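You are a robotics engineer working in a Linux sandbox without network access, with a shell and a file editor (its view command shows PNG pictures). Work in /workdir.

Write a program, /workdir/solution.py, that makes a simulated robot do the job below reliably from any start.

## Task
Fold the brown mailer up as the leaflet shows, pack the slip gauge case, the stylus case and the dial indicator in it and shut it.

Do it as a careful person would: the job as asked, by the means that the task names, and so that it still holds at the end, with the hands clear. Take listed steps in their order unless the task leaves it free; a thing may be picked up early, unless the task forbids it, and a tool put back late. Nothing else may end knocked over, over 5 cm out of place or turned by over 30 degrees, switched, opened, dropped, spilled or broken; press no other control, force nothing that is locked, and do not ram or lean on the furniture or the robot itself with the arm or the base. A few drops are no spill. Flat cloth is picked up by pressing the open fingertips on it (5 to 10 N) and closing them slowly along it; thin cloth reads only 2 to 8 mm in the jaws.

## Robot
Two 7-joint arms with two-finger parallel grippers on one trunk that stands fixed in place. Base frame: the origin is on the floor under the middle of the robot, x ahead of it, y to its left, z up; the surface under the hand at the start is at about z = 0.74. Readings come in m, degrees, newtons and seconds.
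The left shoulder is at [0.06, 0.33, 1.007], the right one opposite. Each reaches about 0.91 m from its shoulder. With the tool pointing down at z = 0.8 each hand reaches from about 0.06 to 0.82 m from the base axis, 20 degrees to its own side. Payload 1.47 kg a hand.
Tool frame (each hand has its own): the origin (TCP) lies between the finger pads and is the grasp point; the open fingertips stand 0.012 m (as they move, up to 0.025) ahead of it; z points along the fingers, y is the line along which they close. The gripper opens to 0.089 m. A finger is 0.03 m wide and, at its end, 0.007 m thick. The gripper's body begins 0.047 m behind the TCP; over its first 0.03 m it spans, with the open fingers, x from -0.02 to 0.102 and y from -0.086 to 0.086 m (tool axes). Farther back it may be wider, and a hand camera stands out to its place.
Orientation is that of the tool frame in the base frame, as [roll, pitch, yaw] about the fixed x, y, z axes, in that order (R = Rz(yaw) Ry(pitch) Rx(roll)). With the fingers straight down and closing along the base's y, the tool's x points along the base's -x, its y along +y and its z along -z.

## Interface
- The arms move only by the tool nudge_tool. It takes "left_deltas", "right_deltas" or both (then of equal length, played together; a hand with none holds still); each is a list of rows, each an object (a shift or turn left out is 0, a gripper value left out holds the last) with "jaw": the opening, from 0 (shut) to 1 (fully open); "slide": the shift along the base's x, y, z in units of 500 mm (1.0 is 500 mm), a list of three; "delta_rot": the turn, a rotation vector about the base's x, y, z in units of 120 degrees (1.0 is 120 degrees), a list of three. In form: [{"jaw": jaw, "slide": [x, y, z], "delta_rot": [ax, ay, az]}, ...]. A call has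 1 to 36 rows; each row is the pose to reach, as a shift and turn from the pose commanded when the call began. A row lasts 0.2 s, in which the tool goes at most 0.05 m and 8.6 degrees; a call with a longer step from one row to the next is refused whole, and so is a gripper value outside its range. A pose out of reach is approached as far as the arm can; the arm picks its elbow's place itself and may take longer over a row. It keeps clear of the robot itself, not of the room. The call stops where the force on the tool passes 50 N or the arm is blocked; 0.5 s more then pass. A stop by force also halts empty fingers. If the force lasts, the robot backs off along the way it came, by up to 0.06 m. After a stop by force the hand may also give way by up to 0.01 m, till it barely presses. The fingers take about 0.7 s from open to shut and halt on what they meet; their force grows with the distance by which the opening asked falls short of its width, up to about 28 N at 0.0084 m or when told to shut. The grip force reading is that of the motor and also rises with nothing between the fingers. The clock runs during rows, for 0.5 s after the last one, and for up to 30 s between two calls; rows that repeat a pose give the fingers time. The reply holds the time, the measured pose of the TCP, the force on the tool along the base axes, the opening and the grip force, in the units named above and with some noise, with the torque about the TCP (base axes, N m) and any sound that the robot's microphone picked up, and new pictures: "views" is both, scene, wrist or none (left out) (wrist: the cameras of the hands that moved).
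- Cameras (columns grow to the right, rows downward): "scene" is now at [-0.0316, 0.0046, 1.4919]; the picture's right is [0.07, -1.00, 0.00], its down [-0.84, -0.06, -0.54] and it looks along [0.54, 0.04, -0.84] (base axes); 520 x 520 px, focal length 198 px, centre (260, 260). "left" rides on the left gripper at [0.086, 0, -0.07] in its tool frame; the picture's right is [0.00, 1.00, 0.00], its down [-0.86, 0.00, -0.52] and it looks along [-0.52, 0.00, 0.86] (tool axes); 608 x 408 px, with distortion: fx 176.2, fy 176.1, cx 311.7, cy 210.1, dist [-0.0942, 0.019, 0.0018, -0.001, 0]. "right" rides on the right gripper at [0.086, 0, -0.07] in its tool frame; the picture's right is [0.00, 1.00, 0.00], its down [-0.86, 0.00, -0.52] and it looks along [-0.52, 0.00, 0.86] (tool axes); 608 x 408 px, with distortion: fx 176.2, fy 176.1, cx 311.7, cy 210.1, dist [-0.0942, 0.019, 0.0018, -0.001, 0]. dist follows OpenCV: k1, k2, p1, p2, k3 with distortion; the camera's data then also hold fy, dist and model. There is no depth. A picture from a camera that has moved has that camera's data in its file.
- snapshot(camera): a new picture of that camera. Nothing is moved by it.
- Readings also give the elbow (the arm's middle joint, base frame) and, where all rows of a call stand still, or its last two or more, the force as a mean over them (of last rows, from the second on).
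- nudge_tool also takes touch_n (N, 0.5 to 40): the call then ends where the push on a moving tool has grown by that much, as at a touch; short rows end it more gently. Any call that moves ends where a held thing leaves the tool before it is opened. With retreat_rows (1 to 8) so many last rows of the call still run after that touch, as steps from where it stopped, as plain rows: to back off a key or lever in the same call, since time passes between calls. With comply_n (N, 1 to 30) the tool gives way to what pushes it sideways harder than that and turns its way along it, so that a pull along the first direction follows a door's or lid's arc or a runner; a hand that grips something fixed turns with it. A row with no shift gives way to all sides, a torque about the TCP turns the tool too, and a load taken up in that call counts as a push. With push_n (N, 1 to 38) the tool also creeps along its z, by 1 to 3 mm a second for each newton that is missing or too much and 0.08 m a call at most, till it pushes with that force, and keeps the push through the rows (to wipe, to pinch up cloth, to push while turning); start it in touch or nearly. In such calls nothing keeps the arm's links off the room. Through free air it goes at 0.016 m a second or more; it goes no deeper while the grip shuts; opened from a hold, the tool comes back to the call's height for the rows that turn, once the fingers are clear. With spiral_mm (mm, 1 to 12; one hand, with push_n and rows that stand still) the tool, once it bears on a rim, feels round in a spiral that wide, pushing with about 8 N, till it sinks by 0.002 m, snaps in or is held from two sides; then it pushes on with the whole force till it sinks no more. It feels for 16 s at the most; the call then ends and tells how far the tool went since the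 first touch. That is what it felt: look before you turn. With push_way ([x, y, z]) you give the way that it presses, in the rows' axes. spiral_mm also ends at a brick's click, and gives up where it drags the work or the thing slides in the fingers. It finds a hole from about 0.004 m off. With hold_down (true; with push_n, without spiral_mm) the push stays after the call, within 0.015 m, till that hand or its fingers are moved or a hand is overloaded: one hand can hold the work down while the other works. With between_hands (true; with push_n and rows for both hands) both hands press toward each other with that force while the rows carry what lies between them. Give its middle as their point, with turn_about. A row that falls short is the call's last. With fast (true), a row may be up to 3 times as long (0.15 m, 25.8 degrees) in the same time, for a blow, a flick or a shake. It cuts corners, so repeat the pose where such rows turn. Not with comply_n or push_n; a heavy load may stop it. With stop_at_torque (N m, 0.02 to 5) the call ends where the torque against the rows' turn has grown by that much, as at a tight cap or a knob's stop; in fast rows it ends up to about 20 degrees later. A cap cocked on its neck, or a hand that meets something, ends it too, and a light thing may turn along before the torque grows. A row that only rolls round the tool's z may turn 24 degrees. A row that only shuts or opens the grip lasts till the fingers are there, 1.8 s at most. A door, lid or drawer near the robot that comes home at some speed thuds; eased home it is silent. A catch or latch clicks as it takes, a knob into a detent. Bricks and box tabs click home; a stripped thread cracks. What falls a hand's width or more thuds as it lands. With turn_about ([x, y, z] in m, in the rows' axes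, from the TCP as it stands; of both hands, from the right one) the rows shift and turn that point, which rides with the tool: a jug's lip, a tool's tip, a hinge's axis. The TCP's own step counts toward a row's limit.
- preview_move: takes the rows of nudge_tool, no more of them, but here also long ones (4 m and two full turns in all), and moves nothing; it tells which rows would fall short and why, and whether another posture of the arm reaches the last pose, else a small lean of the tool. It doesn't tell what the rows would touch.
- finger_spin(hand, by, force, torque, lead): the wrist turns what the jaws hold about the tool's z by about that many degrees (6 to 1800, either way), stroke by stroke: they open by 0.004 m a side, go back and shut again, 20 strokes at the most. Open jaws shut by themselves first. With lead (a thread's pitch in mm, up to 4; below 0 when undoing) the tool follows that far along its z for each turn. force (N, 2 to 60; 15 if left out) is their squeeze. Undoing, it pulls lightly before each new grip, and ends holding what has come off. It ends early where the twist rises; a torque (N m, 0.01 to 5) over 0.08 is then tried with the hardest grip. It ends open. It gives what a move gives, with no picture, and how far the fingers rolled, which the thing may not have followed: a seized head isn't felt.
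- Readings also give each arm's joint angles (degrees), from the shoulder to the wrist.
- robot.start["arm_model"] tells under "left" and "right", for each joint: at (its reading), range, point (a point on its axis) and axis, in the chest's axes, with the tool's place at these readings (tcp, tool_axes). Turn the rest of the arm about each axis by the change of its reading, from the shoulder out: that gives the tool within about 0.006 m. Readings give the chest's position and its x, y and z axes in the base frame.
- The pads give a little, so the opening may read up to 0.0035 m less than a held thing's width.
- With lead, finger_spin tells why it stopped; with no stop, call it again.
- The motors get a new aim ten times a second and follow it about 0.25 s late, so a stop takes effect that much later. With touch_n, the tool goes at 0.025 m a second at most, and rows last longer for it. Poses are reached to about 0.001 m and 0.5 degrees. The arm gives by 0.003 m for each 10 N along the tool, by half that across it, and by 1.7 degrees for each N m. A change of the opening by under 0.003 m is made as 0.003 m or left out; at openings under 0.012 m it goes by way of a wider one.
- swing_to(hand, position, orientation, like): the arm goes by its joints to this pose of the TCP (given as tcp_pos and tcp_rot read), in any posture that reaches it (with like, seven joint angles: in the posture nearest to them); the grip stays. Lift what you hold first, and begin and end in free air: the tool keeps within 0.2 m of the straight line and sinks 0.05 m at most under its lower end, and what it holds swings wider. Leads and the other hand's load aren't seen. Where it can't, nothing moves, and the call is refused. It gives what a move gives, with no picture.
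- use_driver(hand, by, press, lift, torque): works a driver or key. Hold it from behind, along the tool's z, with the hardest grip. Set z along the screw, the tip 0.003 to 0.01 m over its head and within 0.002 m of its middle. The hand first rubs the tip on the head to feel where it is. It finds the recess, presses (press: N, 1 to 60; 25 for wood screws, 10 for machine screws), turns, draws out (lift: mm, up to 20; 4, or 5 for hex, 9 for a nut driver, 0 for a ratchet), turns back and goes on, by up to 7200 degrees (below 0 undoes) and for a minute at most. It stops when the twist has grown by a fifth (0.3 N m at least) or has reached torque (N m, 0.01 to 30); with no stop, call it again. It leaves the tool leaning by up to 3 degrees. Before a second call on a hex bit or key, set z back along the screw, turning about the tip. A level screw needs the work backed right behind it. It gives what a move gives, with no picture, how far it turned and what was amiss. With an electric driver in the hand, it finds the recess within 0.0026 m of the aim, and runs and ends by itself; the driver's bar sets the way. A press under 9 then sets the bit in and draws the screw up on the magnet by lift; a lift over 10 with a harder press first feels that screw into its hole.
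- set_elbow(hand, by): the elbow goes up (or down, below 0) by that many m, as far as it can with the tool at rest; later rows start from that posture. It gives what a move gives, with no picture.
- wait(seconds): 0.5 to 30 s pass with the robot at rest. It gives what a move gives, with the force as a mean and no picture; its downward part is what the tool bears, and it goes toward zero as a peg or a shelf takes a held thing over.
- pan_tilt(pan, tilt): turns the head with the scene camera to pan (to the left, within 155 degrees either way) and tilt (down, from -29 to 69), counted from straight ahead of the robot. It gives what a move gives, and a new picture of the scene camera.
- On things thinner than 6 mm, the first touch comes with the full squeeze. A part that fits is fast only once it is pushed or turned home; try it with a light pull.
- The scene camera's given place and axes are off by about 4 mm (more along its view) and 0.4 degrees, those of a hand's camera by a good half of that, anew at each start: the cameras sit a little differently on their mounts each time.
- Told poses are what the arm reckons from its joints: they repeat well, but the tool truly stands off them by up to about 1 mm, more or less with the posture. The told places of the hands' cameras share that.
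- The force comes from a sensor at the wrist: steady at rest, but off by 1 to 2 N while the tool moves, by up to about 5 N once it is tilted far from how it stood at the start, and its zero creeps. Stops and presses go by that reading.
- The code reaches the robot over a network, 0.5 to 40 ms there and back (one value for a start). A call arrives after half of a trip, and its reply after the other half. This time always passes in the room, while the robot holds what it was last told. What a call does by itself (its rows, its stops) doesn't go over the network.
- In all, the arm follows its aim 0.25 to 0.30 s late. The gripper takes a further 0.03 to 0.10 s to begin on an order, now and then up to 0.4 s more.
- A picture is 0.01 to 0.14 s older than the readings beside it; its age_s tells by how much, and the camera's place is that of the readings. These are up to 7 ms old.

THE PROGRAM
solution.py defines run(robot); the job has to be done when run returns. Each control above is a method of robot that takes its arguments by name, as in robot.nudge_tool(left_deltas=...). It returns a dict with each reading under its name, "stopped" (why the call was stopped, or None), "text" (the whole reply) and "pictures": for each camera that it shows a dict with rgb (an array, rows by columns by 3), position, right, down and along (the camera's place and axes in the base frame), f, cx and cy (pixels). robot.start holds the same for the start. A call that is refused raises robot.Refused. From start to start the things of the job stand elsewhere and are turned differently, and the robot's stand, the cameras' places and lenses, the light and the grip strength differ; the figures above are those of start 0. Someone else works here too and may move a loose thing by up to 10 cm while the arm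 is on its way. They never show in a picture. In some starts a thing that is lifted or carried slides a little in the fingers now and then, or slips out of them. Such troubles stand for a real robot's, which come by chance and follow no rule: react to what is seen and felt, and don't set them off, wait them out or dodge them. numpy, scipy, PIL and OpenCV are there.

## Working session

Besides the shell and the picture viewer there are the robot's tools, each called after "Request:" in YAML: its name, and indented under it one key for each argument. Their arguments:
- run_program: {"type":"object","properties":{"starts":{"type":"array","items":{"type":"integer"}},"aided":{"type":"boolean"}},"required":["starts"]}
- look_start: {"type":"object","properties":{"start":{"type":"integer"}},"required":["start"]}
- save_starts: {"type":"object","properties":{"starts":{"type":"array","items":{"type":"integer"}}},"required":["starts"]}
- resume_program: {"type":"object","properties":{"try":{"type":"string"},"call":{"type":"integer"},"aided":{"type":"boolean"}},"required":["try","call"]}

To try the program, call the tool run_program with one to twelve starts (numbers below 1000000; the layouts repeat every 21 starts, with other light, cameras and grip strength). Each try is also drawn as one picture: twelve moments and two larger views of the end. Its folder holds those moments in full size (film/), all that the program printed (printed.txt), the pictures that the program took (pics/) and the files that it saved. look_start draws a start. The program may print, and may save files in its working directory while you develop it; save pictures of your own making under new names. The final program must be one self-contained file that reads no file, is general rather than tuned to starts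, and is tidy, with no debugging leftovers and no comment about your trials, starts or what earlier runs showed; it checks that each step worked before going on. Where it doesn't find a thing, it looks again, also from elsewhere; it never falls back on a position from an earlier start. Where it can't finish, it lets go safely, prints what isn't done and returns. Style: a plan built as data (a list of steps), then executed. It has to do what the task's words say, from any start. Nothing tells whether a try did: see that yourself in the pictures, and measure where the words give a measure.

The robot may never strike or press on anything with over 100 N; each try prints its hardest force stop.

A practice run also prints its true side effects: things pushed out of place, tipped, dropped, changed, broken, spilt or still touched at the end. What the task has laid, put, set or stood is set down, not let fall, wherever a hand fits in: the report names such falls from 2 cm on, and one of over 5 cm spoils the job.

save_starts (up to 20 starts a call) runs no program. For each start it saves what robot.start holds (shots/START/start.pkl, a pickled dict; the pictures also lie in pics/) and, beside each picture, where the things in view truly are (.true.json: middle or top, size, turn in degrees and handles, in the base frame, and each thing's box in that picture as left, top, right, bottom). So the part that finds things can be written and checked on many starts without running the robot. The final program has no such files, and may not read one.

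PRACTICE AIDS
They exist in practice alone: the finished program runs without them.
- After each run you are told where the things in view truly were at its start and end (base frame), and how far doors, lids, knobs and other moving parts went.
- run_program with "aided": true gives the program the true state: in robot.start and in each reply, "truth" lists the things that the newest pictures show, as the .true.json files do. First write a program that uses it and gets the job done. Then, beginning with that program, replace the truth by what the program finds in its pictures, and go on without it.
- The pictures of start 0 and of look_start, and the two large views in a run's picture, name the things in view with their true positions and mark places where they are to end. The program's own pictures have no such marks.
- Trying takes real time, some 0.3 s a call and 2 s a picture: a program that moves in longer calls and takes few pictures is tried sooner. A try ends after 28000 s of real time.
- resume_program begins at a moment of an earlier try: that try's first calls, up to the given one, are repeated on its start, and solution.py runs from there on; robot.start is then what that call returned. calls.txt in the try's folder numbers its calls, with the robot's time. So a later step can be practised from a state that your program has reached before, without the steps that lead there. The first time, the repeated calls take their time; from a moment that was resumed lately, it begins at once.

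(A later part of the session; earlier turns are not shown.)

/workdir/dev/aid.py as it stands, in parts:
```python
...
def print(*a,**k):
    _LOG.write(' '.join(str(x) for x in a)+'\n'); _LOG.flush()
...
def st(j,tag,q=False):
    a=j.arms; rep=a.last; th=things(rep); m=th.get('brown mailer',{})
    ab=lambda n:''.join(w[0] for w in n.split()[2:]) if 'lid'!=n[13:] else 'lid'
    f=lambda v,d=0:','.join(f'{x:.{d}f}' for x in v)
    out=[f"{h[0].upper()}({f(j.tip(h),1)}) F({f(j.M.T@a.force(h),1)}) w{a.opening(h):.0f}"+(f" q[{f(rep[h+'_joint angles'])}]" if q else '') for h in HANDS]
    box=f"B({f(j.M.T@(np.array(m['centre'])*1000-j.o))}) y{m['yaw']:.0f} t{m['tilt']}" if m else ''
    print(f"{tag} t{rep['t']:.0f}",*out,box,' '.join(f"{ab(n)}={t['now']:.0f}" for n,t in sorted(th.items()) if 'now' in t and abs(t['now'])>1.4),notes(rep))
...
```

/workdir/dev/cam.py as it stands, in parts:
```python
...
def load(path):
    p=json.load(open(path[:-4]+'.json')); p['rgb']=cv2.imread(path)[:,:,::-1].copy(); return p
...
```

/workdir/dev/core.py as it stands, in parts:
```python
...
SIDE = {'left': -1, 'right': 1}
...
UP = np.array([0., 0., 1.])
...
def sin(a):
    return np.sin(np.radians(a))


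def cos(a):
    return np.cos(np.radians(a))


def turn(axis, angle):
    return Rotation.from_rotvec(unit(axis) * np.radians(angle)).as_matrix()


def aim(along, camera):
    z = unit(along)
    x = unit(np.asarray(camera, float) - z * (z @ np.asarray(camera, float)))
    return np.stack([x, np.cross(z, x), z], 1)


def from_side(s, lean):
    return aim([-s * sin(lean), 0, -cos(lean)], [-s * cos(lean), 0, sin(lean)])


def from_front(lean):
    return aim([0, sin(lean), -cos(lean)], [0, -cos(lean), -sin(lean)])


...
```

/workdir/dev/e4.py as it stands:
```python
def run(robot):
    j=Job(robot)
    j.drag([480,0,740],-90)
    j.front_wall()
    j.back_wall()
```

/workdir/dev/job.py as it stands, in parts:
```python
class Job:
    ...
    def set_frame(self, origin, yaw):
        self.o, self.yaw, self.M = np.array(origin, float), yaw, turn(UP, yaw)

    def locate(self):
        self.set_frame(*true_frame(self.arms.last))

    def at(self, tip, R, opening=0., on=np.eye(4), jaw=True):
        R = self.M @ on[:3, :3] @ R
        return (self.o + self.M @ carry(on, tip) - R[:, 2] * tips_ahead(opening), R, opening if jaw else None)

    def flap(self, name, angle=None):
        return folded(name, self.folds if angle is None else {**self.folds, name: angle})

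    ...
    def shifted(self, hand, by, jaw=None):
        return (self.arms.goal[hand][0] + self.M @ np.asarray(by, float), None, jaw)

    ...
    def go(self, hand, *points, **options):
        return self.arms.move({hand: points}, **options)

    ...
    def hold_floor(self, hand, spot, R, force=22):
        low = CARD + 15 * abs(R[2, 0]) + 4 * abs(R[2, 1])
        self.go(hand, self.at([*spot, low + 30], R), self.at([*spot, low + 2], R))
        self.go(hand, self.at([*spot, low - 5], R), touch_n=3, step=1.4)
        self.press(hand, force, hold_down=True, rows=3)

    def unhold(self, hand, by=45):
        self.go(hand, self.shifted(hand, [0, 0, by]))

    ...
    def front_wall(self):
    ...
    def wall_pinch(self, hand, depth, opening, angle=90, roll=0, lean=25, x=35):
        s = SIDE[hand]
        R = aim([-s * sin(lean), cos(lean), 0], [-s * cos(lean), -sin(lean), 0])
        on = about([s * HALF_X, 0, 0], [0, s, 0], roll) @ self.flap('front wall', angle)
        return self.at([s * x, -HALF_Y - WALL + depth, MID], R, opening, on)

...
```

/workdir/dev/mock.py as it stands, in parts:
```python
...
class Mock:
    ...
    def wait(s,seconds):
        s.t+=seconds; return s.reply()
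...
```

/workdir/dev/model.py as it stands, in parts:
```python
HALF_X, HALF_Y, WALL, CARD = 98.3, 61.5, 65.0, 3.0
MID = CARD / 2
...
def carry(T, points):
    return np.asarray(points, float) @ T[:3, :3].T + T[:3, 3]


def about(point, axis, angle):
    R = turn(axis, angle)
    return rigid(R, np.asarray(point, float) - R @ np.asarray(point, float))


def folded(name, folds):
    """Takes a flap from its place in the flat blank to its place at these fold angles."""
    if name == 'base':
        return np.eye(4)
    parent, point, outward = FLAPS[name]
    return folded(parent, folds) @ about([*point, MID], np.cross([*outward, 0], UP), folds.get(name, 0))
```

```bash
cd /workdir/dev; cat model.py kin.py job.py aid.py e4.py; cat mk.sh last.sh m.sh
```

```text
HALF_X, HALF_Y, WALL, CARD = 98.3, 61.5, 65.0, 3.0
MID = CARD / 2
NAME = {-1: 'left', 1: 'right'}


def flaps():
    """Each flap of the flat blank: its parent, a point of its crease and its outward direction."""
    table = {'front wall': ('base', (0, -HALF_Y), (0, -1)), 'back wall': ('base', (0, HALF_Y), (0, 1)),
             'lid': ('back wall', (0, 126.5), (0, 1)), 'tuck flap': ('lid', (0, 246.2), (0, 1))}
    for s, side in NAME.items():
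        for name, parent, x in (('front ear', 'front wall', 95), ('back ear', 'back wall', 95), ('lid wing', 'lid', 87.3),
                                ('outer wall', 'base', HALF_X), ('wall top', side + ' outer wall', 163.3),
                                ('inner wall', side + ' wall top', 170)):
            table[f'{side} {name}'] = (parent, (s * x, 0), (s, 0))
    return table


FLAPS = flaps()


def rigid(R, p):
    T = np.eye(4)
    T[:3, :3], T[:3, 3] = R, p
    return T


def carry(T, points):
    return np.asarray(points, float) @ T[:3, :3].T + T[:3, 3]


def about(point, axis, angle):
    R = turn(axis, angle)
    return rigid(R, np.asarray(point, float) - R @ np.asarray(point, float))


def folded(name, folds):
    """Takes a flap from its place in the flat blank to its place at these fold angles."""
    if name == 'base':
        return np.eye(4)
    parent, point, outward = FLAPS[name]
    return folded(parent, folds) @ about([*point, MID], np.cross([*outward, 0], UP), folds.get(name, 0))


class Linkage:
    """The kinematics of one arm, in mm and degrees."""

    def __init__(self, start, hand):
        model = start['arm_model'][hand]
        chest = rigid(np.array(start['chest axes']).T, np.array(start['chest position']) * 1000)
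        self.at = np.array(model['at'])
        self.low, self.high = np.array(model['range']).T
        self.points = carry(chest, np.array(model['point']) * 1000)
        self.axes = np.array([chest[:3, :3] @ unit(a) for a in model['axis']])
        self.cross = np.array([np.cross(np.eye(3), a) for a in self.axes])
        tool = Rotation.from_matrix(np.array(model['tool_axes']).T).as_matrix()
        self.tool = chest @ rigid(tool, np.array(model['tcp']) * 1000)

    def forward(self, q):
        """The tool's pose, and a point and the direction of each joint's axis."""
        a = np.radians(q - self.at)[:, None, None]
        turns = np.eye(3) + np.sin(a) * self.cross + (1 - np.cos(a)) * self.cross @ self.cross
        R, p, points, axes = np.eye(3), np.zeros(3), [], []
        for point, axis, step in zip(self.points, self.axes, turns):
            points.append(R @ point + p)
            axes.append(R @ axis)
            R = R @ step
            p = points[-1] - R @ point
        return R @ self.tool[:3, 3] + p, R @ self.tool[:3, :3], np.array(points), np.array(axes)

    def solve(self, q, p, R, rounds=12):
        """The posture nearest to q that reaches the pose, and by how much it misses."""
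        for _ in range(rounds):
            here, facing, points, axes = self.forward(q)
            error = np.concatenate([(p - here) / 300, Rotation.from_matrix(R @ facing.T).as_rotvec()])
            miss = np.linalg.norm(error)
            if miss < 1e-3:
                break
            J = np.hstack([np.cross(axes, here - points) / 300, axes]).T
            for _ in range(2):
                step = np.degrees(J.T @ np.linalg.solve(J @ J.T + 1e-3 * np.eye(6), error * min(1, 0.4 / miss)))
                blocked = ((q <= self.low) & (step < 0)) | ((q >= self.high) & (step > 0))
                if not blocked.any():
                    break
                J = J * ~blocked
            q = np.clip(q + step, self.low, self.high)
        return q, miss

    def follow(self, q, poses):
        """The postures through which the arm passes along these poses, or None if it cannot."""
        passed = []
        for p, R in between(self.forward(q)[:2], poses, 60, 15):
            q, miss = self.solve(q, p, R)
            if miss > 0.01:
                return None
            passed.append(q)
        return np.array(passed)

    def margin(self, postures):
        return np.minimum(postures - self.low, self.high - postures).min()

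    def postures(self, poses):
        """Postures at the first pose from which the others can be followed, the best first."""
        found = []
        for swivel in (-75, -45, -15, 15, 45, 75):
            for roll in (-120, 0, 120):
                q, miss = self.solve(np.array([20 - 0.8 * swivel, 25, swivel, 105, 0, 65, roll]), *poses[0], rounds=40)
                passed = self.follow(q, poses) if miss < 0.01 else None
                if passed is not None:
                    found.append((min(self.margin(passed), 25) - 0.1 * abs(q[2]), q))
        return [q for score, q in sorted(found, key=lambda f: -f[0])]


def between(start, poses, step, twist):
    p0, R0 = start
    for p, R in poses:
        v = Rotation.from_matrix(R @ R0.T).as_rotvec()
        n = max(1, int(np.ceil(max(np.linalg.norm(p - p0) / step, np.degrees(np.linalg.norm(v)) / twist))))
        for k in range(1, n + 1):
            yield p0 + (p - p0) * k / n, Rotation.from_rotvec(v * k / n).as_matrix() @ R0
        p0, R0 = p, R


class Job:
    def __init__(self, robot):
        self.robot = robot
        self.arms = Arms(robot)
        self.folds = {}
        self.locate()

    def set_frame(self, origin, yaw):
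        self.o, self.yaw, self.M = np.array(origin, float), yaw, turn(UP, yaw)

    def locate(self):
        self.set_frame(*true_frame(self.arms.last))

    def at(self, tip, R, opening=0., on=np.eye(4), jaw=True):
        R = self.M @ on[:3, :3] @ R
        return (self.o + self.M @ carry(on, tip) - R[:, 2] * tips_ahead(opening), R, opening if jaw else None)

    def flap(self, name, angle=None):
        return folded(name, self.folds if angle is None else {**self.folds, name: angle})

    def tip(self, hand):
        p, R = self.arms.pose(hand)
        return self.M.T @ (p + R[:, 2] * tips_ahead(self.arms.opening(hand)) - self.o)

    def shifted(self, hand, by, jaw=None):
        return (self.arms.goal[hand][0] + self.M @ np.asarray(by, float), None, jaw)

    def backed(self, hand, by, jaw=None):
        p, R = self.arms.goal[hand]
        return (p - R[:, 2] * by, None, jaw)

    def go(self, hand, *points, **options):
        return self.arms.move({hand: points}, **options)

    def both(self, paths, **options):
        count = max(map(len, paths.values()))
        return self.arms.move({h: list(p) + [(None, None, None)] * (count - len(p)) for h, p in paths.items()}, **options)

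    def jaw(self, hand, opening):
        return self.go(hand, (None, None, opening))

    def press(self, hand, force, way=(0, 0, -1), rows=5, **options):
        return self.go(hand, *[(None, None, None)] * rows, push_n=force, push_way=(self.M @ unit(way)).tolist(), **options)

    def hold_floor(self, hand, spot, R, force=22):
        low = CARD + 15 * abs(R[2, 0]) + 4 * abs(R[2, 1])
        self.go(hand, self.at([*spot, low + 30], R), self.at([*spot, low + 2], R))
        self.go(hand, self.at([*spot, low - 5], R), touch_n=3, step=1.4)
        self.press(hand, force, hold_down=True, rows=3)

    def unhold(self, hand, by=45):
        self.go(hand, self.shifted(hand, [0, 0, by]))

    def drag(self, origin, yaw):
        R = {h: from_front(0) @ turn(UP, 20 * SIDE[h]) for h in HANDS}
        spots = lambda z: {h: [self.at([135 * SIDE[h], 0, z], R[h])] for h in HANDS}
        self.both(spots(40)); self.both(spots(5))
        self.both(spots(-3), touch_n=3, step=1.4); st(self, 'touch')
        self.both({h: [(None, None, None)] * 3 for h in HANDS}, push_n=8, push_way=[0, 0, -1]); st(self, 'press')
        D = turn(UP, yaw - self.yaw)
        self.both({h: [(np.array(origin) + D @ (self.arms.goal[h][0] - self.o), None, None)] for h in HANDS}, step=20, push_n=8, push_way=[0, 0, -1])
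        self.both({h: [self.shifted(h, [0, 0, 90])] for h in HANDS}, views='wrist')
        self.set_frame(origin, yaw); st(self, 'dragged', True)
        self.locate()

    def front_wall(self):
        x = -30
        R = from_front(0)
        lean = unit([0.6, 0.8, 0])
        hold = aim(-lean * sin(25) - UP * cos(25), [-0.9, 0.4, 0])
        edge = np.array([x, -HALF_Y - WALL, 0.4])
        Y = np.array([0., 1, 0])
        spot0 = np.array([x + 15, 42, 0])
        self.arms.prepare('right', [self.at([60, 60, 120], hold), self.at(spot0, hold)])
        self.both({'right': [self.at(spot0 + 50 * UP, hold)], 'left': [self.at(edge - 24 * Y + 50 * UP, R)]}); st(self, 'ready', True)
        self.hold_floor('right', spot0[:2], hold); st(self, 'hold')
        self.go('left', self.at(edge - 20 * Y + 3 * UP, R), self.at(edge - 19 * Y + UP, R), self.at(edge - 18 * Y, R))
        self.go('left', self.at(edge - 8 * Y, R), touch_n=2, step=1.4); st(self, 'edge')
        self.press('left', 13, Y); st(self, 'push')
        arc = lambda a: np.array([0, -WALL * cos(a), WALL * sin(a)])
        marks = (0, 12, 27, 45, 66)
        for a0, a1 in zip(marks, marks[1:]):
            way = -unit(arc((a0 + a1) / 2 - 5))
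            self.go('left', *[self.shifted('left', arc(a) - arc(a0)) for a in np.linspace(a0, a1, 5)[1:]],
                    push_n=13, push_way=(self.M @ way).tolist()); st(self, 'arc')
        self.o[:2] += (self.M @ (self.tip('right') - spot0))[:2]
        self.go('left', self.shifted('left', [0, -20, -4]), self.shifted('left', [0, -42, -6]), step=12); st(self, 'off')

        def spot(a):
            R = from_front(np.interp(a, (100, 140), (0, 15)))
            if a < 90:
                return self.at([x, -HALF_Y - 15 - MID - WALL * cos(a), np.interp(a, (35, 90), (14, 45))], R)
            return self.at(carry(folded('front wall', {'front wall': a}), [x, -HALF_Y - 46, 0]) + 15 * R[:, 0], R)
        self.go('left', self.at(edge - 18 * Y + 14 * UP, R), *[spot(a) for a in np.linspace(35, 137, 11)]); st(self, 'over')
        self.go('left', *[spot(a) for a in (120, 100, 80, 60)], self.at([x, -125, 95], R), step=25); st(self, 'rest')
        self.unhold('right'); st(self, 'free')
        self.folds['front wall'] = 68

    def wall_pinch(self, hand, depth, opening, angle=90, roll=0, lean=25, x=35):
        s = SIDE[hand]
        R = aim([-s * sin(lean), cos(lean), 0], [-s * cos(lean), -sin(lean), 0])
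        on = about([s * HALF_X, 0, 0], [0, s, 0], roll) @ self.flap('front wall', angle)
        return self.at([s * x, -HALF_Y - WALL + depth, MID], R, opening, on)

    def take_front_wall(self, hand, lean=25, angle=68):
        self.go(hand, self.wall_pinch(hand, -25, 30, angle, lean=lean), self.wall_pinch(hand, 28, 30, angle, lean=lean))
        self.go(hand, self.wall_pinch(hand, 28, 0, angle, lean=lean)); st(self, 'pinched', True)

    def back_wall(self):
        self.locate()
        R = from_side(1, 68)
        def spot(a, x=118, r=110):
            on = folded('back wall', {'back wall': a})
            n = on[:3, 2]
            return self.at(carry(on, [x, HALF_Y + r, 0]) - R[:, 0] * 15 * np.sign(n @ R[:, 0]) * min(1, abs(n[2]) * 4) - R[:, 1] * 7 * np.sign(n @ R[:, 1]), R)
        self.go('right', self.at([120, 100, 150], from_side(1, 20)), self.at([200, 185, 80], R), self.at([190, 185, 18], R)); st(self, 'beside', True)
        self.take_front_wall('left', 15)
        self.go('left', self.wall_pinch('left', 28, 0, 68, 11, 15), views='wrist'); st(self, 'rolled')
        self.go('right', self.at([118, 180, 18], R)); st(self, 'under')
        self.go('left', self.wall_pinch('left', 28, 0, 68, 0, 15))
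        self.go('left', self.wall_pinch('left', 28, 30, 68, 0, 15), self.wall_pinch('left', -25, 30, 68, 0, 15)); st(self, 'let go')
        hold = from_side(-1, 10)
        self.go('left', self.at([-30, -10, 90], hold))
        self.hold_floor('left', (-30, -10), hold); st(self, 'hold', True)
        self.go('right', *[spot(a) for a in np.linspace(20, 85, 8)]); st(self, 'swept')
        self.go('right', *[spot(a) for a in (70, 55, 45)]); st(self, 'eased')
        self.unhold('left', 100)
        hold = turn([0, 1, 0], -15) @ from_front(0) @ turn(UP, -15)
        self.go('left', self.at([-192, -15, 100], hold))
        self.hold_floor('left', (-192, -15), hold, 28); st(self, 'hold', True)
        self.go('right', *[spot(a) for a in np.linspace(55, 135, 9)]); st(self, 'swept', True)
        for a in (141, 146, 150):
            self.go('right', spot(a)); st(self, f'to{a}')
        self.arms.last = self.robot.wait(seconds=7)
        self.go('right', *[spot(a) for a in np.linspace(140, 75, 10)]); st(self, 'rest')
        self.go('right', self.shifted('right', [70, 10, 0]), views='both')
        self.arms.last = self.robot.wait(seconds=5); st(self, 'rest5')
        self.unhold('left', 100); st(self, 'free')

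import time
np.set_printoptions(precision=4, suppress=True, linewidth=200)
_LOG=open('log.txt','w'); _T0=time.time()
def print(*a,**k):
    _LOG.write(' '.join(str(x) for x in a)+'\n'); _LOG.flush()
PARTS={'back wall':(0,94.2),'front wall':(0,-94),'left back ear':(-122.5,92.6),'left front ear':(-122.5,-92.6),'right back ear':(122.5,92.6),'right front ear':(122.5,-92.6),'left inner wall':(-202,0),'right inner wall':(202,0),'left lid wing':(-111.4,187.3),'right lid wing':(111.4,187.3),'left outer wall':(-131,0),'right outer wall':(131,0),'left wall top':(-166.8,0),'right wall top':(166.8,0),'lid':(0,186.6),'tuck flap':(0,275.3),'':(0,0)}
PIV={'back wall':(0,61.5),'front wall':(0,-61.5),'left outer wall':(-98.3,0),'right outer wall':(98.3,0)}
def things(rep):
    t=rep.get('truth') or []
    return {x['name']:x for x in t}
def true_frame(rep):
    th=things(rep); A=[];B=[]
    m=th['brown mailer']
    flat=all(abs(t.get('now',0))<2 for t in th.values())
    for n,c in PARTS.items():
        k=('brown mailer '+n).strip()
        if k in th and (flat or n=='' or ('wall' in n and n.split()[0] in('left','right') and abs(th[k]['centre'][2]-m['centre'][2])<0.002)): A.append(c); B.append(th[k]['centre'][:2])
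        if k in th and n in PIV: A.append(PIV[n]); B.append(th[k]['pivot'][:2])
    A=np.array(A,float);B=np.array(B)*1000; a=A-A.mean(0); c=B-B.mean(0)
    w=3e4; y0=np.radians(m['yaw'])
    y=np.arctan2((a[:,0]*c[:,1]-a[:,1]*c[:,0]).sum()+w*np.sin(y0)*0.2,(a*c).sum()+w*np.cos(y0)*0.2); R=turn(UP,np.degrees(y))[:2,:2]
    return np.array([*(B.mean(0)-R@A.mean(0)),740.]),np.degrees(y)
def notes(rep):
    return ' '.join(l for l in rep['text'].split('\n') if not l.startswith(('left_','right_','chest','head','t:','left joints','right joints','stopped in','stops so')))
def st(j,tag,q=False):
    a=j.arms; rep=a.last; th=things(rep); m=th.get('brown mailer',{})
    ab=lambda n:''.join(w[0] for w in n.split()[2:]) if 'lid'!=n[13:] else 'lid'
    f=lambda v,d=0:','.join(f'{x:.{d}f}' for x in v)
    out=[f"{h[0].upper()}({f(j.tip(h),1)}) F({f(j.M.T@a.force(h),1)}) w{a.opening(h):.0f}"+(f" q[{f(rep[h+'_joint angles'])}]" if q else '') for h in HANDS]
    box=f"B({f(j.M.T@(np.array(m['centre'])*1000-j.o))}) y{m['yaw']:.0f} t{m['tilt']}" if m else ''
    print(f"{tag} t{rep['t']:.0f}",*out,box,' '.join(f"{ab(n)}={t['now']:.0f}" for n,t in sorted(th.items()) if 'now' in t and abs(t['now'])>1.4),notes(rep))
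def tang(j,name): return things(j.arms.last).get('brown mailer '+name,{}).get('now',np.nan)
START={'arm_model': {'left': {'at': [53.19, -10.39, -23.81, 113.74, -4.28, 75.84, -149.13], 'range': [[-175.0, 175.0], [-116.0, 118.0], [-175.0, 175.0], [-3.0, 181.0], [-175.0, 175.0], [-95.0, 178.0], [-175.0, 175.0]], 'point': [[0.06, 0.33, 0.0], [0.06, 0.33, 0.0], [0.0283, 0.3723, 0.2882], [0.0736, 0.3472, 0.2969], [0.3781, 0.1725, 0.2879], [0.3781, 0.1725, 0.2879], [0.4434, 0.1336, 0.1909]], 'axis': [[0.0, 0.0, -1.0], [0.8006, 0.5992, 0.0], [0.1081, -0.1444, -0.9836], [0.4946, 0.8661, -0.0728], [-0.8329, 0.4962, 0.2449], [0.5117, 0.8592, -0.0005], [0.0004, 0.0003, 1.0]], 'slides': [False, False, False, False, False, False, False], 'tcp': [0.4433, 0.1336, 0.0411], 'tool_axes': [[-1.0, -0.0017, 0.0004], [-0.0017, 1.0, -0.0003], [-0.0004, -0.0003, -1.0]]}, 'right': {'at': [82.51, -23.64, -49.31, 118.89, -18.25, 77.62, -140.26], 'range': [[-175.0, 175.0], [-116.0, 118.0], [-175.0, 175.0], [-3.0, 181.0], [-175.0, 175.0], [-95.0, 178.0], [-175.0, 175.0]], 'point': [[0.06, -0.33, 0.0], [0.06, -0.33, 0.0], [0.0447, -0.4465, 0.2684], [0.0882, -0.4206, 0.2821], [0.3732, -0.2154, 0.2809], [0.3732, -0.2154, 0.2809], [0.4318, -0.1669, 0.1839]], 'axis': [[0.0, 0.0, 1.0], [-0.9915, 0.1304, 0.0], [-0.0523, -0.3975, 0.9161], [-0.5558, 0.7737, 0.304], [0.7517, 0.6239, -0.2137], [-0.639, 0.7692, -0.002], [0.0018, -0.0012, -1.0]], 'slides': [False, False, False, False, False, False, False], 'tcp': [0.4321, -0.1671, 0.0341], 'tool_axes': [[-1.0, 0.0003, -0.0018], [0.0003, 1.0, -0.0012], [0.0018, -0.0012, -1.0]]}}, 'chest axes': [[1.0, 0.0004, 0.0], [-0.0004, 1.0, 0.0], [0.0, 0.0, 1.0]], 'chest position': [0.0001, -0.0, 1.0071]}
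def run(robot):
    j=Job(robot)
    j.drag([480,0,740],-90)
    j.front_wall()
    j.back_wall()
#!/bin/bash
cd /workdir/dev; cat core.py model.py kin.py aid.py job.py $1 > ../solution.py; python3 -m py_compile ../solution.py && rm -rf ../__pycache__; date +%T
#!/bin/bash
cd /workdir; d=$(ls -d runs/* | tail -1); echo $d; date +%T; f=$(find $d -name log.txt); head -${1:-200} $f | cut -c1-${2:-260}
#!/bin/bash
cd /workdir/dev; python3 mock.py "$@" 2>&1 | grep -E "q\[|SHORT|LIMIT|SWING|Error|line" | sed -E 's/F\([^)]*\)//g; s/B\(.*//' | cut -c1-170 | head -24
```

View /workdir/start0/pics/000_scene.png

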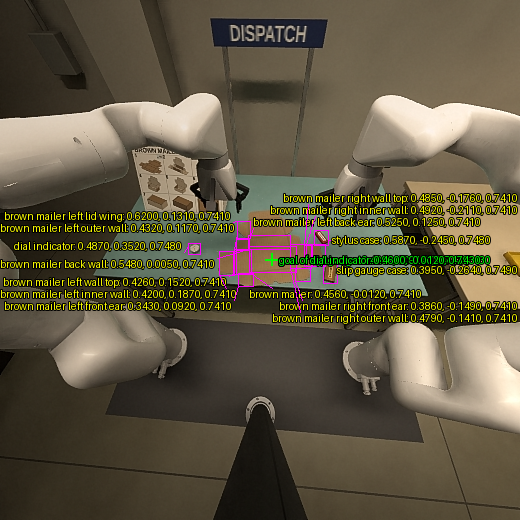

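```bash
cd /workdir; ls -R runs/017_start10 | head -50; cat dev/mock.py; cat dev/cam.py; cat dev/e5.py; cat runs/016_start10/calls.txt | cut -c1-120
```

```text
runs/017_start10:
calls.txt
film
film.png
log.txt
printed.txt
solution.py

runs/017_start10/film:
00_0s.png
01_0s.png
02_6s.png
03_6s.png
04_6s.png
05_12s.png
06_12s.png
07_17s.png
08_17s.png
09_17s.png
10_19s.png
11_19s.png
"""kinematic stand-in for the robot: python3 mock.py START"""
import sys,pickle,json,os,numpy as np
from scipy.spatial.transform import Rotation
os.makedirs('/tmp/mock',exist_ok=True); os.chdir('/tmp/mock')
G={}
exec(open('/workdir/solution.py').read(),G)
class Mock:
    class Refused(Exception): pass
    def __init__(s,n):
        s.start=pickle.load(open(f'/workdir/shots/{n}/start.pkl','rb'))
        t=json.load(open(f'/workdir/shots/{n}/pics/000_scene.true.json')); s.start['truth']=t if isinstance(t,list) else t['things']
        s.K={h:G['Linkage'](s.start,h) for h in('left','right')}
        s.q={h:np.array(s.start[h+'_joint angles']) for h in s.K}; s.w={h:.0888 for h in s.K}; s.t=0; s.hist=[]
    def reply(s):
        r=dict(s.start); r['t']=s.t; r['text']=''; r['pictures']={}
        for h in s.K:
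            p,R=s.K[h].forward(s.q[h])[:2]
            r[h+'_tcp_pos']=(p/1000).tolist(); r[h+'_tcp_rot']=Rotation.from_matrix(R).as_euler('xyz',degrees=True).tolist()
            r[h+'_joint angles']=s.q[h].round(1).tolist(); r[h+'_gripper_width']=s.w[h]
        return r
    def nudge_tool(s,left_deltas=None,right_deltas=None,**k):
        for h,rows in(('left',left_deltas),('right',right_deltas)):
            if not rows: continue
            p0,R0=s.K[h].forward(s.q[h])[:2]; assert len(rows)<=36
            for r in rows:
                s.q[h],m=s.K[h].solve(s.q[h],p0+np.array(r['slide'])*500,Rotation.from_rotvec(np.radians(np.array(r['delta_rot'])*120)).as_matrix()@R0,20)
                if 'jaw' in r: s.w[h]=r['jaw']*.0888
                if s.K[h].margin(s.q[h])<1: G['print']('LIMIT',h,s.q[h].round())
        s.t+=.2*len(left_deltas or right_deltas)+.5
        return s.reply()
    def wait(s,seconds):
        s.t+=seconds; return s.reply()
    def swing_to(s,hand,position,orientation,like=None):
        s.q[hand]=np.array(like); s.t+=4; return s.reply()
if __name__=='__main__':
    G['Job'].locate=lambda j:None if hasattr(j,'o') else j.set_frame(*(G['true_frame'](j.arms.last) if len(sys.argv)<3 else ([480,0,740],-90)))
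    G['run'](Mock(int(sys.argv[1]))); print(open('log.txt').read())
import numpy as np, cv2, pickle, json
def project(pic, P):
    P=np.asarray(P,float); d=P-np.asarray(pic['position'])
    z=d@np.asarray(pic['along']); x=d@np.asarray(pic['right'])/z; y=d@np.asarray(pic['down'])/z
    if 'dist' in pic:
        k1,k2,p1,p2,k3=pic['dist']; r2=x*x+y*y; s=1+k1*r2+k2*r2*r2+k3*r2**3
        x,y=x*s+2*p1*x*y+p2*(r2+2*x*x), y*s+p1*(r2+2*y*y)+2*p2*x*y
    return np.stack([pic['cx']+pic['f']*x, pic['cy']+pic.get('fy',pic['f'])*y],-1)
def rays(pic, uv):
    uv=np.asarray(uv,float).reshape(-1,1,2)
    K=np.array([[pic['f'],0,pic['cx']],[0,pic.get('fy',pic['f']),pic['cy']],[0,0,1]])
    n=cv2.undistortPointsIter(uv,K,np.asarray(pic.get('dist',np.zeros(5)),float),None,None,(3,50,1e-9)).reshape(-1,2)
    return n[:,:1]*np.asarray(pic['right'])+n[:,1:]*np.asarray(pic['down'])+np.asarray(pic['along'])
def onplane(pic,uv,z):
    r=rays(pic,uv); p=np.asarray(pic['position']); return p+r*((z-p[2])/r[:,2:3])
def load(path):
    p=json.load(open(path[:-4]+'.json')); p['rgb']=cv2.imread(path)[:,:,::-1].copy(); return p
def rectify(pic,origin,ex,ey,xr,yr,res):
    xs=np.arange(xr[0],xr[1],res); ys=np.arange(yr[1],yr[0],-res)
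    X,Y=np.meshgrid(xs,ys); P=np.asarray(origin)+X[...,None]*np.asarray(ex)+Y[...,None]*np.asarray(ey)
    uv=project(pic,P).astype(np.float32)
    return cv2.remap(pic['rgb'],uv[...,0],uv[...,1],cv2.INTER_CUBIC)
def run(robot):
    j=Job(robot)
    still={h:[(None,None,None)]*3 for h in HANDS}
    for F,step,d in ((10,5,(0,-30,0)),(3,5,(0,-30,0)),(3,15,(0,30,0)),(20,5,(-30,0,0))):
        j.both(still,push_n=F,push_way=[0,0,-1]); st(j,f'press{F}')
        j.both({h:[j.shifted(h,d)] for h in HANDS},step=step,push_n=F,push_way=[0,0,-1]); st(j,f'moved{d}')
    j.both(still,push_n=6,push_way=[0,0,-1]); st(j,f'press6')
    j.both({h:[j.shifted(h,(30,0,0))] for h in HANDS},step=10); st(j,f'plain')
1 2.2 s nudge_tool
2 3.2 s nudge_tool
3 4.5 s nudge_tool
4 5.7 s nudge_tool
5 7.5 s nudge_tool
6 8.7 s nudge_tool
7 11.5 s nudge_tool
8 12.5 s nudge_tool
9 14.0 s nudge_tool
10 15.2 s nudge_tool
11 16.6 s nudge_tool
12 17.7 s nudge_tool
13 19.3 s nudge_tool
14 20.7 s nudge_tool
15 22.0 s nudge_tool
16 23.4 s nudge_tool
17 24.8 s nudge_tool
18 26.2 s nudge_tool
19 29.2 s nudge_tool
20 31.2 s nudge_tool
21 32.3 s nudge_tool
22 35.5 s nudge_tool
23 38.7 s nudge_tool
24 39.9 s nudge_tool
25 41.0 s nudge_tool
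26 42.0 s nudge_tool
27 42.9 s nudge_tool
28 44.5 s nudge_tool
29 45.7 s nudge_tool
30 46.9 s nudge_tool
31 48.2 s nudge_tool
32 49.4 s nudge_tool
33 52.4 s nudge_tool
34 53.6 s nudge_tool
35 54.8 s nudge_tool
36 57.6 s nudge_tool
37 58.8 s nudge_tool
38 60.2 s nudge_tool
39 61.4 s nudge_tool
40 63.8 s nudge_tool
41 64.5 s nudge_tool
42 65.5 s nudge_tool
43 66.2 s nudge_tool
44 73.8 s wait
45 76.4 s nudge_tool
46 77.3 s nudge_tool
47 82.9 s wait
48 84.1 s nudge_tool
```

View /workdir/runs/016_start10/film.png

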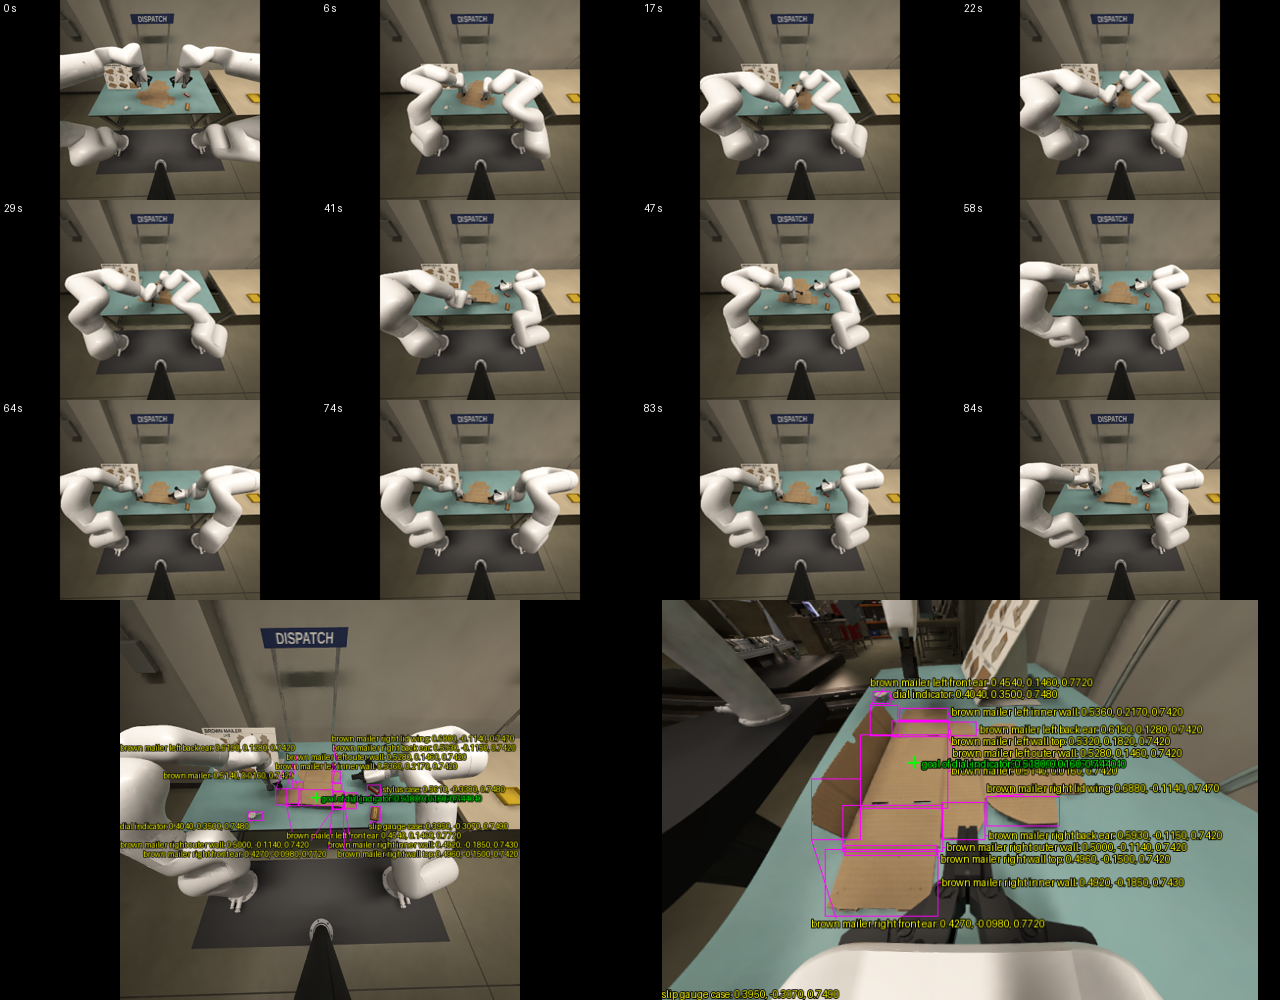

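```bash
cd /workdir; cut -c1-230 runs/016_start10/log.txt; ls pics pics/* | head -30; python3 - <<'E'
import json
t=json.load(open('shots/10/pics/000_scene.true.json'))
t=t if isinstance(t,list) else t['things']
for x in t: print({k:v for k,v in x.items() if k not in('box',)})
E
```

```text
touch t4 L(-134.6,-0.1,3.1) F(0.2,0.1,0.3) w0 R(135.4,-0.2,2.5) F(-0.0,0.1,0.1) w0 B(0,0,1) y-105 t0  
press t6 L(-134.6,0.6,3.0) F(-0.1,-4.2,9.4) w0 R(135.2,0.2,2.3) F(2.6,-2.9,10.0) w0 B(0,0,1) y-105 t0  
dragged t9 L(-135.0,-0.3,88.8) F(-0.1,0.2,-0.1) w0 q[44,8,-20,128,4,44,-153] R(135.1,-0.9,86.5) F(-0.1,-0.2,-0.1) w0 q[81,14,-58,128,17,45,-133] B(-13,24,2) y-97 t0  
ready t12 L(-29.7,-150.7,49.5) F(0.1,0.2,-0.1) w0 q[52,3,-10,142,1,35,-146] R(-15.3,42.9,49.9) F(-0.2,0.2,0.1) w0 q[55,52,-43,80,56,80,-58] B(0,0,2) y-97 t0  
hold t15 L(-29.8,-150.8,49.7) F(-0.1,0.2,-0.2) w0 R(-16.4,43.9,3.4) F(3.3,-5.2,20.0) w0 B(0,1,1) y-97 t0  
edge t18 L(-29.3,-144.9,0.2) F(-0.1,0.4,-0.3) w0 R(-16.4,44.0,3.3) F(4.0,-6.1,22.1) w0 B(0,1,1) y-97 t0  
push t19 L(-30.0,-137.4,0.1) F(-1.3,-11.1,8.0) w0 R(-16.5,47.1,3.6) F(1.6,-0.8,20.8) w0 B(-0,4,1) y-97 t0  
arc t21 L(-31.8,-134.0,8.8) F(-2.1,-10.3,-1.3) w0 R(-16.5,49.4,3.7) F(0.5,2.8,20.7) w0 B(-2,6,1) y-98 t0 fw=7 
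arc t22 L(-32.1,-128.0,24.7) F(-2.1,-13.2,0.6) w0 R(-16.4,51.2,3.5) F(1.3,4.7,21.4) w0 B(-1,8,1) y-98 t0 fw=22 
arc t23 L(-31.4,-114.1,44.4) F(-3.8,-13.6,6.8) w0 R(-16.2,51.8,3.5) F(1.0,5.8,21.0) w0 B(-1,10,1) y-98 t0 fw=41 
arc t25 L(-31.1,-90.2,61.1) F(-2.7,-6.2,7.0) w0 R(-16.2,51.8,3.5) F(1.2,5.5,21.3) w0 B(-1,10,1) y-98 t0 fw=67 
off t26 L(-28.6,-140.0,53.4) F(0.3,0.2,-0.3) w0 R(-15.0,42.0,3.5) F(1.4,4.9,21.7) w0 B(0,0,1) y-98 t0 fw=30 
over t29 L(-29.8,-43.7,31.7) F(0.0,-3.1,2.5) w0 R(-15.1,41.8,3.5) F(1.3,5.2,21.5) w0 B(0,0,1) y-98 t0 fw=134 
rest t31 L(-30.0,-125.5,95.2) F(-0.1,-0.0,-0.1) w0 R(-15.1,41.8,3.5) F(1.5,5.0,21.7) w0 B(0,0,1) y-98 t0 fw=67 
free t32 L(-30.1,-124.9,94.8) F(-0.2,0.2,-0.3) w0 R(-14.4,32.9,32.3) F(-0.0,0.1,0.2) w0 B(1,-5,1) y-98 t0 fw=67 
beside t36 L(-29.7,-121.2,95.0) F(0.5,0.2,0.2) w0 q[44,1,-5,135,-0,44,-148] R(190.7,185.5,18.8) F(0.8,-0.1,-0.1) w0 q[12,58,-30,90,94,91,-143] B(-0,-0,1) y-98 t0 fw=67 
pinched t40 L(-35.4,-75.4,35.8) F(-0.1,0.4,-0.2) w3 q[45,11,0,142,82,-0,-139] R(190.1,184.9,19.2) F(0.7,0.2,0.0) w0 q[12,58,-30,90,94,91,-143] B(1,-0,2) y-99 t0 fw=68 
rolled t41 L(-43.0,-74.1,48.4) F(0.3,1.1,1.8) w3 R(190.1,184.9,19.2) F(0.6,0.1,0.1) w0 B(-5,2,19) y-98 t7 fw=68 low=2 lwt=4 
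under t42 L(-43.3,-74.0,48.7) F(0.8,1.6,2.5) w3 R(118.1,179.9,18.2) F(1.0,-0.1,-0.3) w0 B(-6,2,20) y-97 t7 fw=68 low=2 lwt=4 rlw=3 
let go t44 L(-36.3,-95.9,84.3) F(-0.1,0.7,-0.3) w30 R(118.0,179.9,18.4) F(0.8,0.3,0.0) w0 B(-2,1,12) y-97 t8 fw=67 rlw=3 
hold t49 L(-30.6,-8.6,5.1) F(-3.3,-6.6,21.1) w0 q[40,27,-10,118,24,33,-87] R(117.8,179.3,17.8) F(0.6,0.2,-2.1) w0 q[19,57,-29,91,99,86,-141] B(-4,3,1) y-97 t0 bw=12 fw=67 lid=4 rlw=15 
swept t52 L(-30.4,-7.4,5.1) F(-3.2,-5.8,22.2) w0 R(119.9,79.3,106.5) F(0.7,0.2,0.1) w0 B(-4,4,1) y-96 t0 fw=67 rlw=11 
eased t54 L(-30.4,-7.4,5.1) F(-3.2,-5.7,22.5) w0 R(123.4,147.5,64.0) F(0.9,0.0,0.0) w0 B(-4,4,1) y-96 t0 fw=67 rlw=11 
hold t61 L(-192.0,-13.4,3.5) F(0.5,-9.5,27.5) w0 q[-16,24,26,127,10,31,-174] R(123.7,147.1,64.4) F(0.7,0.1,0.1) w0 q[22,46,-30,102,96,85,-142] B(-4,4,2) y-96 t0 rlw=11 
swept t64 L(-192.0,-13.3,3.5) F(0.6,-10.5,29.9) w0 q[-16,24,26,127,10,31,-174] R(112.8,-8.3,94.3) F(0.7,0.1,0.0) w0 q[34,20,-33,137,94,75,-152] B(-4,4,2) y-96 t0 fw=67 
to141 t64 L(-192.0,-13.3,3.5) F(0.7,-10.3,29.7) w0 R(112.7,-16.4,85.7) F(0.6,0.1,0.3) w0 B(-4,4,2) y-96 t0 fw=67 
to146 t66 L(-192.0,-13.2,3.5) F(0.6,-9.6,28.0) w0 R(112.6,-22.1,78.1) F(0.5,0.3,0.1) w0 B(-4,4,2) y-96 t0 fw=67 
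to150 t66 L(-192.0,-13.2,3.5) F(0.8,-9.4,27.8) w0 R(112.0,-26.4,71.2) F(0.9,0.2,0.1) w0 B(-4,4,2) y-96 t0 fw=67 
rest t76 L(-192.0,-13.0,3.5) F(0.6,-9.0,27.7) w0 R(123.7,98.1,93.1) F(0.4,0.1,-0.1) w0 B(-4,4,2) y-96 t0 rlw=11 
rest5 t83 L(-191.9,-12.6,3.3) F(0.6,-9.0,27.3) w0 R(193.7,108.3,93.5) F(0.7,0.1,-0.1) w0 B(-4,4,2) y-96 t0 fw=66 rlw=11 
free t84 L(-192.3,-15.4,90.1) F(-0.2,0.9,-0.1) w0 R(193.4,108.5,92.8) F(0.8,0.1,0.1) w0 B(-4,4,2) y-96 t1 rlw=11 
pics:
{'name': 'brown mailer', 'centre': [0.538, 0.05, 0.741], 'size': [0.196, 0.123, 0.003], 'yaw': -105.0, 'tilt': 0, 'foot_top_z': [0.74, 0.743]}
{'name': 'slip gauge case', 'centre': [0.395, -0.307, 0.749], 'size': [0.085, 0.044, 0.018], 'yaw': 161.0, 'tilt': 0, 'foot_top_z': [0.74, 0.758]}
{'name': 'brown mailer inside', 'top': [0.542, 0.049, 0.743], 'size': [0.152, 0.096], 'yaw': -105.0}
{'name': 'stylus case', 'centre': [0.561, -0.338, 0.748], 'size': [0.075, 0.03, 0.017], 'yaw': 43.0, 'tilt': 0, 'foot_top_z': [0.74, 0.757]}
{'name': 'dial indicator', 'centre': [0.404, 0.35, 0.748], 'size': [0.045, 0.073, 0.017], 'yaw': 21.0, 'tilt': 0, 'foot_top_z': [0.74, 0.757]}
{'name': 'brown mailer right inner wall', 'centre': [0.485, -0.145, 0.741], 'handles': [[0.479, -0.168, 0.741]], 'moves': 'turns', 'axis': [-0.97, 0.26, 0.0], 'pivot': [0.494, -0.114, 0.741], 'now': 0.0, 'shut_open': [90.0, 0.0]}
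{'name': 'brown mailer right wall top', 'centre': [0.494, -0.111, 0.741], 'moves': 'turns', 'axis': [-0.97, 0.26, 0.0], 'pivot': [0.495, -0.107, 0.741], 'now': 0.0, 'shut_open': [90.0, 0.0]}
{'name': 'brown mailer front wall', 'centre': [0.447, 0.075, 0.741], 'moves': 'turns', 'axis': [0.26, 0.97, 0.0], 'pivot': [0.478, 0.066, 0.741], 'now': 0.0, 'shut_open': [90.0, 0.0]}
{'name': 'brown mailer left front ear', 'centre': [0.48, 0.193, 0.741], 'handles': [[0.489, 0.213, 0.741]], 'moves': 'turns', 'axis': [0.97, -0.26, 0.0], 'pivot': [0.471, 0.167, 0.741], 'now': -0.0, 'shut_open': [90.0, 0.0]}
{'name': 'brown mailer right outer wall', 'centre': [0.504, -0.076, 0.741], 'moves': 'turns', 'axis': [-0.97, 0.26, 0.0], 'pivot': [0.512, -0.045, 0.741], 'now': 0.0, 'shut_open': [90.0, 0.0]}
{'name': 'brown mailer right front ear', 'centre': [0.416, -0.044, 0.741], 'handles': [[0.415, -0.066, 0.741]], 'moves': 'turns', 'axis': [-0.97, 0.26, 0.0], 'pivot': [0.422, -0.017, 0.741], 'now': -0.0, 'shut_open': [90.0, 0.0]}
{'name': 'brown mailer left outer wall', 'centre': [0.572, 0.177, 0.741], 'moves': 'turns', 'axis': [0.97, -0.26, 0.0], 'pivot': [0.563, 0.145, 0.741], 'now': 0.0, 'shut_open': [90.0, 0.0]}
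{'name': 'brown mailer left wall top', 'centre': [0.581, 0.211, 0.741], 'moves': 'turns', 'axis': [0.97, -0.26, 0.0], 'pivot': [0.58, 0.208, 0.741], 'now': 0.0, 'shut_open': [90.0, 0.0]}
{'name': 'brown mailer right back ear', 'centre': [0.595, -0.092, 0.741], 'handles': [[0.586, -0.112, 0.741]], 'moves': 'turns', 'axis': [-0.97, 0.26, 0.0], 'pivot': [0.605, -0.066, 0.741], 'now': 0.0, 'shut_open': [90.0, 0.0]}
{'name': 'brown mailer left inner wall', 'centre': [0.59, 0.246, 0.741], 'handles': [[0.596, 0.269, 0.741]], 'moves': 'turns', 'axis': [0.97, -0.26, 0.0], 'pivot': [0.582, 0.215, 0.741], 'now': 0.0, 'shut_open': [90.0, 0.0]}
{'name': 'brown mailer back wall', 'centre': [0.629, 0.026, 0.741], 'moves': 'turns', 'axis': [-0.26, -0.97, 0.0], 'pivot': [0.597, 0.034, 0.741], 'now': -0.0, 'shut_open': [90.0, 0.0]}ls: cannot access 'pics/*': No such file or directory
```

```bash
cd /workdir/dev; python3 - <<'E'
s=open('job.py').read()
i=s.index('    def wall_pinch')
s=s[:i]+'''    def wall_pinch(self, hand, depth, opening, angle=90, roll=0, lean=20, x=35):
        s = SIDE[hand]
        R = aim([-s * sin(lean), cos(lean), 0], [-s * cos(lean), -sin(lean), 0])
        on = about([s * HALF_X, 0, 0], [0, s, 0], roll) @ self.flap('front wall', angle)
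        return self.at([s * x, -HALF_Y - WALL + depth, MID], R, opening, on)

    def take_front_wall(self, hand, angle=68):
        self.go(hand, self.wall_pinch(hand, -25, 30, angle), self.wall_pinch(hand, 28, 30, angle))
        self.go(hand, self.wall_pinch(hand, 28, 0, angle)); st(self, 'pinched', True)

    def leave_front_wall(self, hand, angle=68):
        self.go(hand, self.wall_pinch(hand, 28, 0, angle), self.wall_pinch(hand, 28, 30, angle), (None, None, 30), (None, None, 30), self.wall_pinch(hand, -25, 30, angle)); st(self, 'let go')

    def bring(self, origin, yaw):
        self.locate()
        self.go('right', self.at([120, 100, 150], from_side(1, 20)))
        self.take_front_wall('left')
        self.set_frame(origin, yaw)
        self.go('left', self.wall_pinch('left', 28, 0, 68), step=15, views='wrist'); st(self, 'brought', True)

    def back_wall(self):
        def spot(a, x=100, r=145):
            R = from_side(1, np.interp(a, (12, 30), (72, 88)))
            on = folded('back wall', {'back wall': a})
            n = on[:3, 2]
            return self.at(carry(on, [x, HALF_Y + r, 0]) - R[:, 0] * 15 * np.clip(n[2] * 4, -1, 1) - R[:, 1] * 5 * np.sign(n @ R[:, 1]), R)
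        R = from_side(1, 72)
        self.go('right', self.at([200, 205, 80], R), self.at([170, 205, 18], R)); st(self, 'beside', True)
        self.go('left', self.wall_pinch('left', 28, 0, 68, 12), views='wrist'); st(self, 'rolled')
        self.go('right', self.at([100, 205, 18], R)); st(self, 'under')
        self.leave_front_wall('left')
        hold = from_side(-1, 10)
        self.go('left', self.at([-30, -10, 90], hold))
        self.hold_floor('left', (-30, -10), hold); st(self, 'hold', True)
        self.go('right', *[spot(a) for a in np.linspace(15, 45, 4)], views='wrist'); st(self, 'swept')
        self.go('right', *[spot(a) for a in np.linspace(55, 90, 5)]); st(self, 'swept', True)
        self.go('right', *[spot(a) for a in (80, 70, 60, 50)]); st(self, 'eased')
        self.unhold('left', 100)
        hold = turn([0, 1, 0], -15) @ from_front(0) @ turn(UP, -15)
        self.go('left', self.at([-192, -15, 100], hold))
        self.hold_floor('left', (-192, -15), hold, 28); st(self, 'hold', True)
        self.go('right', *[spot(a) for a in np.linspace(55, 135, 9)]); st(self, 'swept', True)
        for a in (141, 146, 150):
            self.go('right', spot(a)); st(self, f'to{a}')
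        self.arms.last = self.robot.wait(seconds=7); st(self, 'dwelt')
        self.go('right', *[spot(a) for a in np.linspace(140, 75, 10)]); st(self, 'rest')
        self.go('right', self.shifted('right', [70, 10, 0]), views='both')
        self.arms.last = self.robot.wait(seconds=3); st(self, 'rest5')
        self.unhold('left', 100); st(self, 'free')
'''
open('job.py','w').write(s)
open('e4.py','w').write('''def run(robot):
    j=Job(robot)
    j.front_wall()
    j.bring([510,0,740],-90)
    j.back_wall()
''')
E
./mk.sh e4.py; ./m.sh 10
```

```text
09:39:24
ready t4 L(-29.8,-150.1,50.8)  w0 q[56,3,-24,143,2,35,-165] R(-15.1,42.2,49.8)  w0 q[55,59,-48,70,65,83,-49] 
pinched t30 L(-34.9,-75.4,35.7)  w0 q[56,12,-28,141,84,19,-158] R(120.0,100.0,150.0)  w0 q[70,34,-64,104,56,63,-90] 
brought t32 L(-35.0,-75.4,35.7)  w0 q[67,14,-19,138,104,2,-148] R(91.5,93.2,150.0)  w0 q[70,34,-64,104,56,63,-90] 
beside t34 L(-35.0,-75.4,35.7)  w0 q[67,14,-19,138,104,2,-148] R(170.0,205.0,18.0)  w0 q[7,74,-30,60,97,98,-132] 
hold t42 L(-30.0,-10.2,0.3)  w0 q[49,28,-17,118,31,33,-82] R(100.0,205.0,18.0)  w0 q[13,72,-28,63,99,93,-132] 
swept t45 L(-30.0,-10.2,0.3)  w0 q[49,28,-17,118,31,33,-82] R(100.0,67.9,146.5)  w0 q[17,42,-26,108,96,104,-147] 
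LIMIT left [  32.    9.  -20.  133.   28.   39. -175.]
LIMIT left [  11.   12.    1.  134.   27.   33. -175.]
LIMIT left [   4.   17.    9.  134.   26.   28. -175.]
LIMIT left [   3.   17.   10.  134.   26.   28. -175.]
LIMIT left [   3.   17.   10.  134.   26.   28. -175.]
LIMIT left [   3.   17.   10.  134.   25.   28. -175.]
LIMIT left [   3.   18.   11.  134.   25.   27. -175.]
LIMIT left [   2.   18.   11.  134.   25.   27. -175.]
LIMIT left [   2.   18.   11.  134.   25.   27. -175.]
LIMIT left [   2.   18.   11.  134.   25.   27. -175.]
LIMIT left [   2.   18.   11.  134.   25.   27. -175.]
hold t54 L(-192.0,-15.0,0.0)  w0 q[2,18,11,134,25,27,-175] R(100.5,160.8,96.6)  w0 q[11,62,-23,80,102,104,-138] 
swept t56 L(-192.0,-15.0,0.0)  w0 q[2,18,11,134,25,27,-175] R(99.5,-35.0,120.1)  w0 q[21,34,-28,128,92,104,-160] 
```

```bash
cd /workdir/dev; python3 - <<'E'
s=open('job.py').read()
s=s.replace("""        hold = turn([0, 1, 0], -15) @ from_front(0) @ turn(UP, -15)
        self.go('left', self.at([-192, -15, 100], hold))
        self.hold_floor('left', (-192, -15), hold, 28)""","""        hold = from_side(-1, 42)
        self.go('left', self.at([-187, -10, 100], hold))
        self.hold_floor('left', (-187, -10), hold, 28)""")
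open('job.py','w').write(s)
E
./mk.sh e4.py; ./m.sh 10 | tail -5
```

```text
09:39:42
beside t34 L(-35.0,-75.4,35.7)  w0 q[67,14,-19,138,104,2,-148] R(170.0,205.0,18.0)  w0 q[7,74,-30,60,97,98,-132] 
hold t42 L(-30.0,-10.2,0.3)  w0 q[49,28,-17,118,31,33,-82] R(100.0,205.0,18.0)  w0 q[13,72,-28,63,99,93,-132] 
swept t45 L(-30.0,-10.2,0.3)  w0 q[49,28,-17,118,31,33,-82] R(100.0,67.9,146.5)  w0 q[17,42,-26,108,96,104,-147] 
hold t53 L(-187.1,-10.1,8.0)  w0 q[24,26,-24,128,71,57,-145] R(100.5,160.8,96.6)  w0 q[11,62,-23,80,102,104,-138] 
swept t55 L(-187.1,-10.1,8.0)  w0 q[24,26,-24,128,71,57,-145] R(99.5,-35.0,120.1)  w0 q[21,34,-28,128,92,104,-160] 
```

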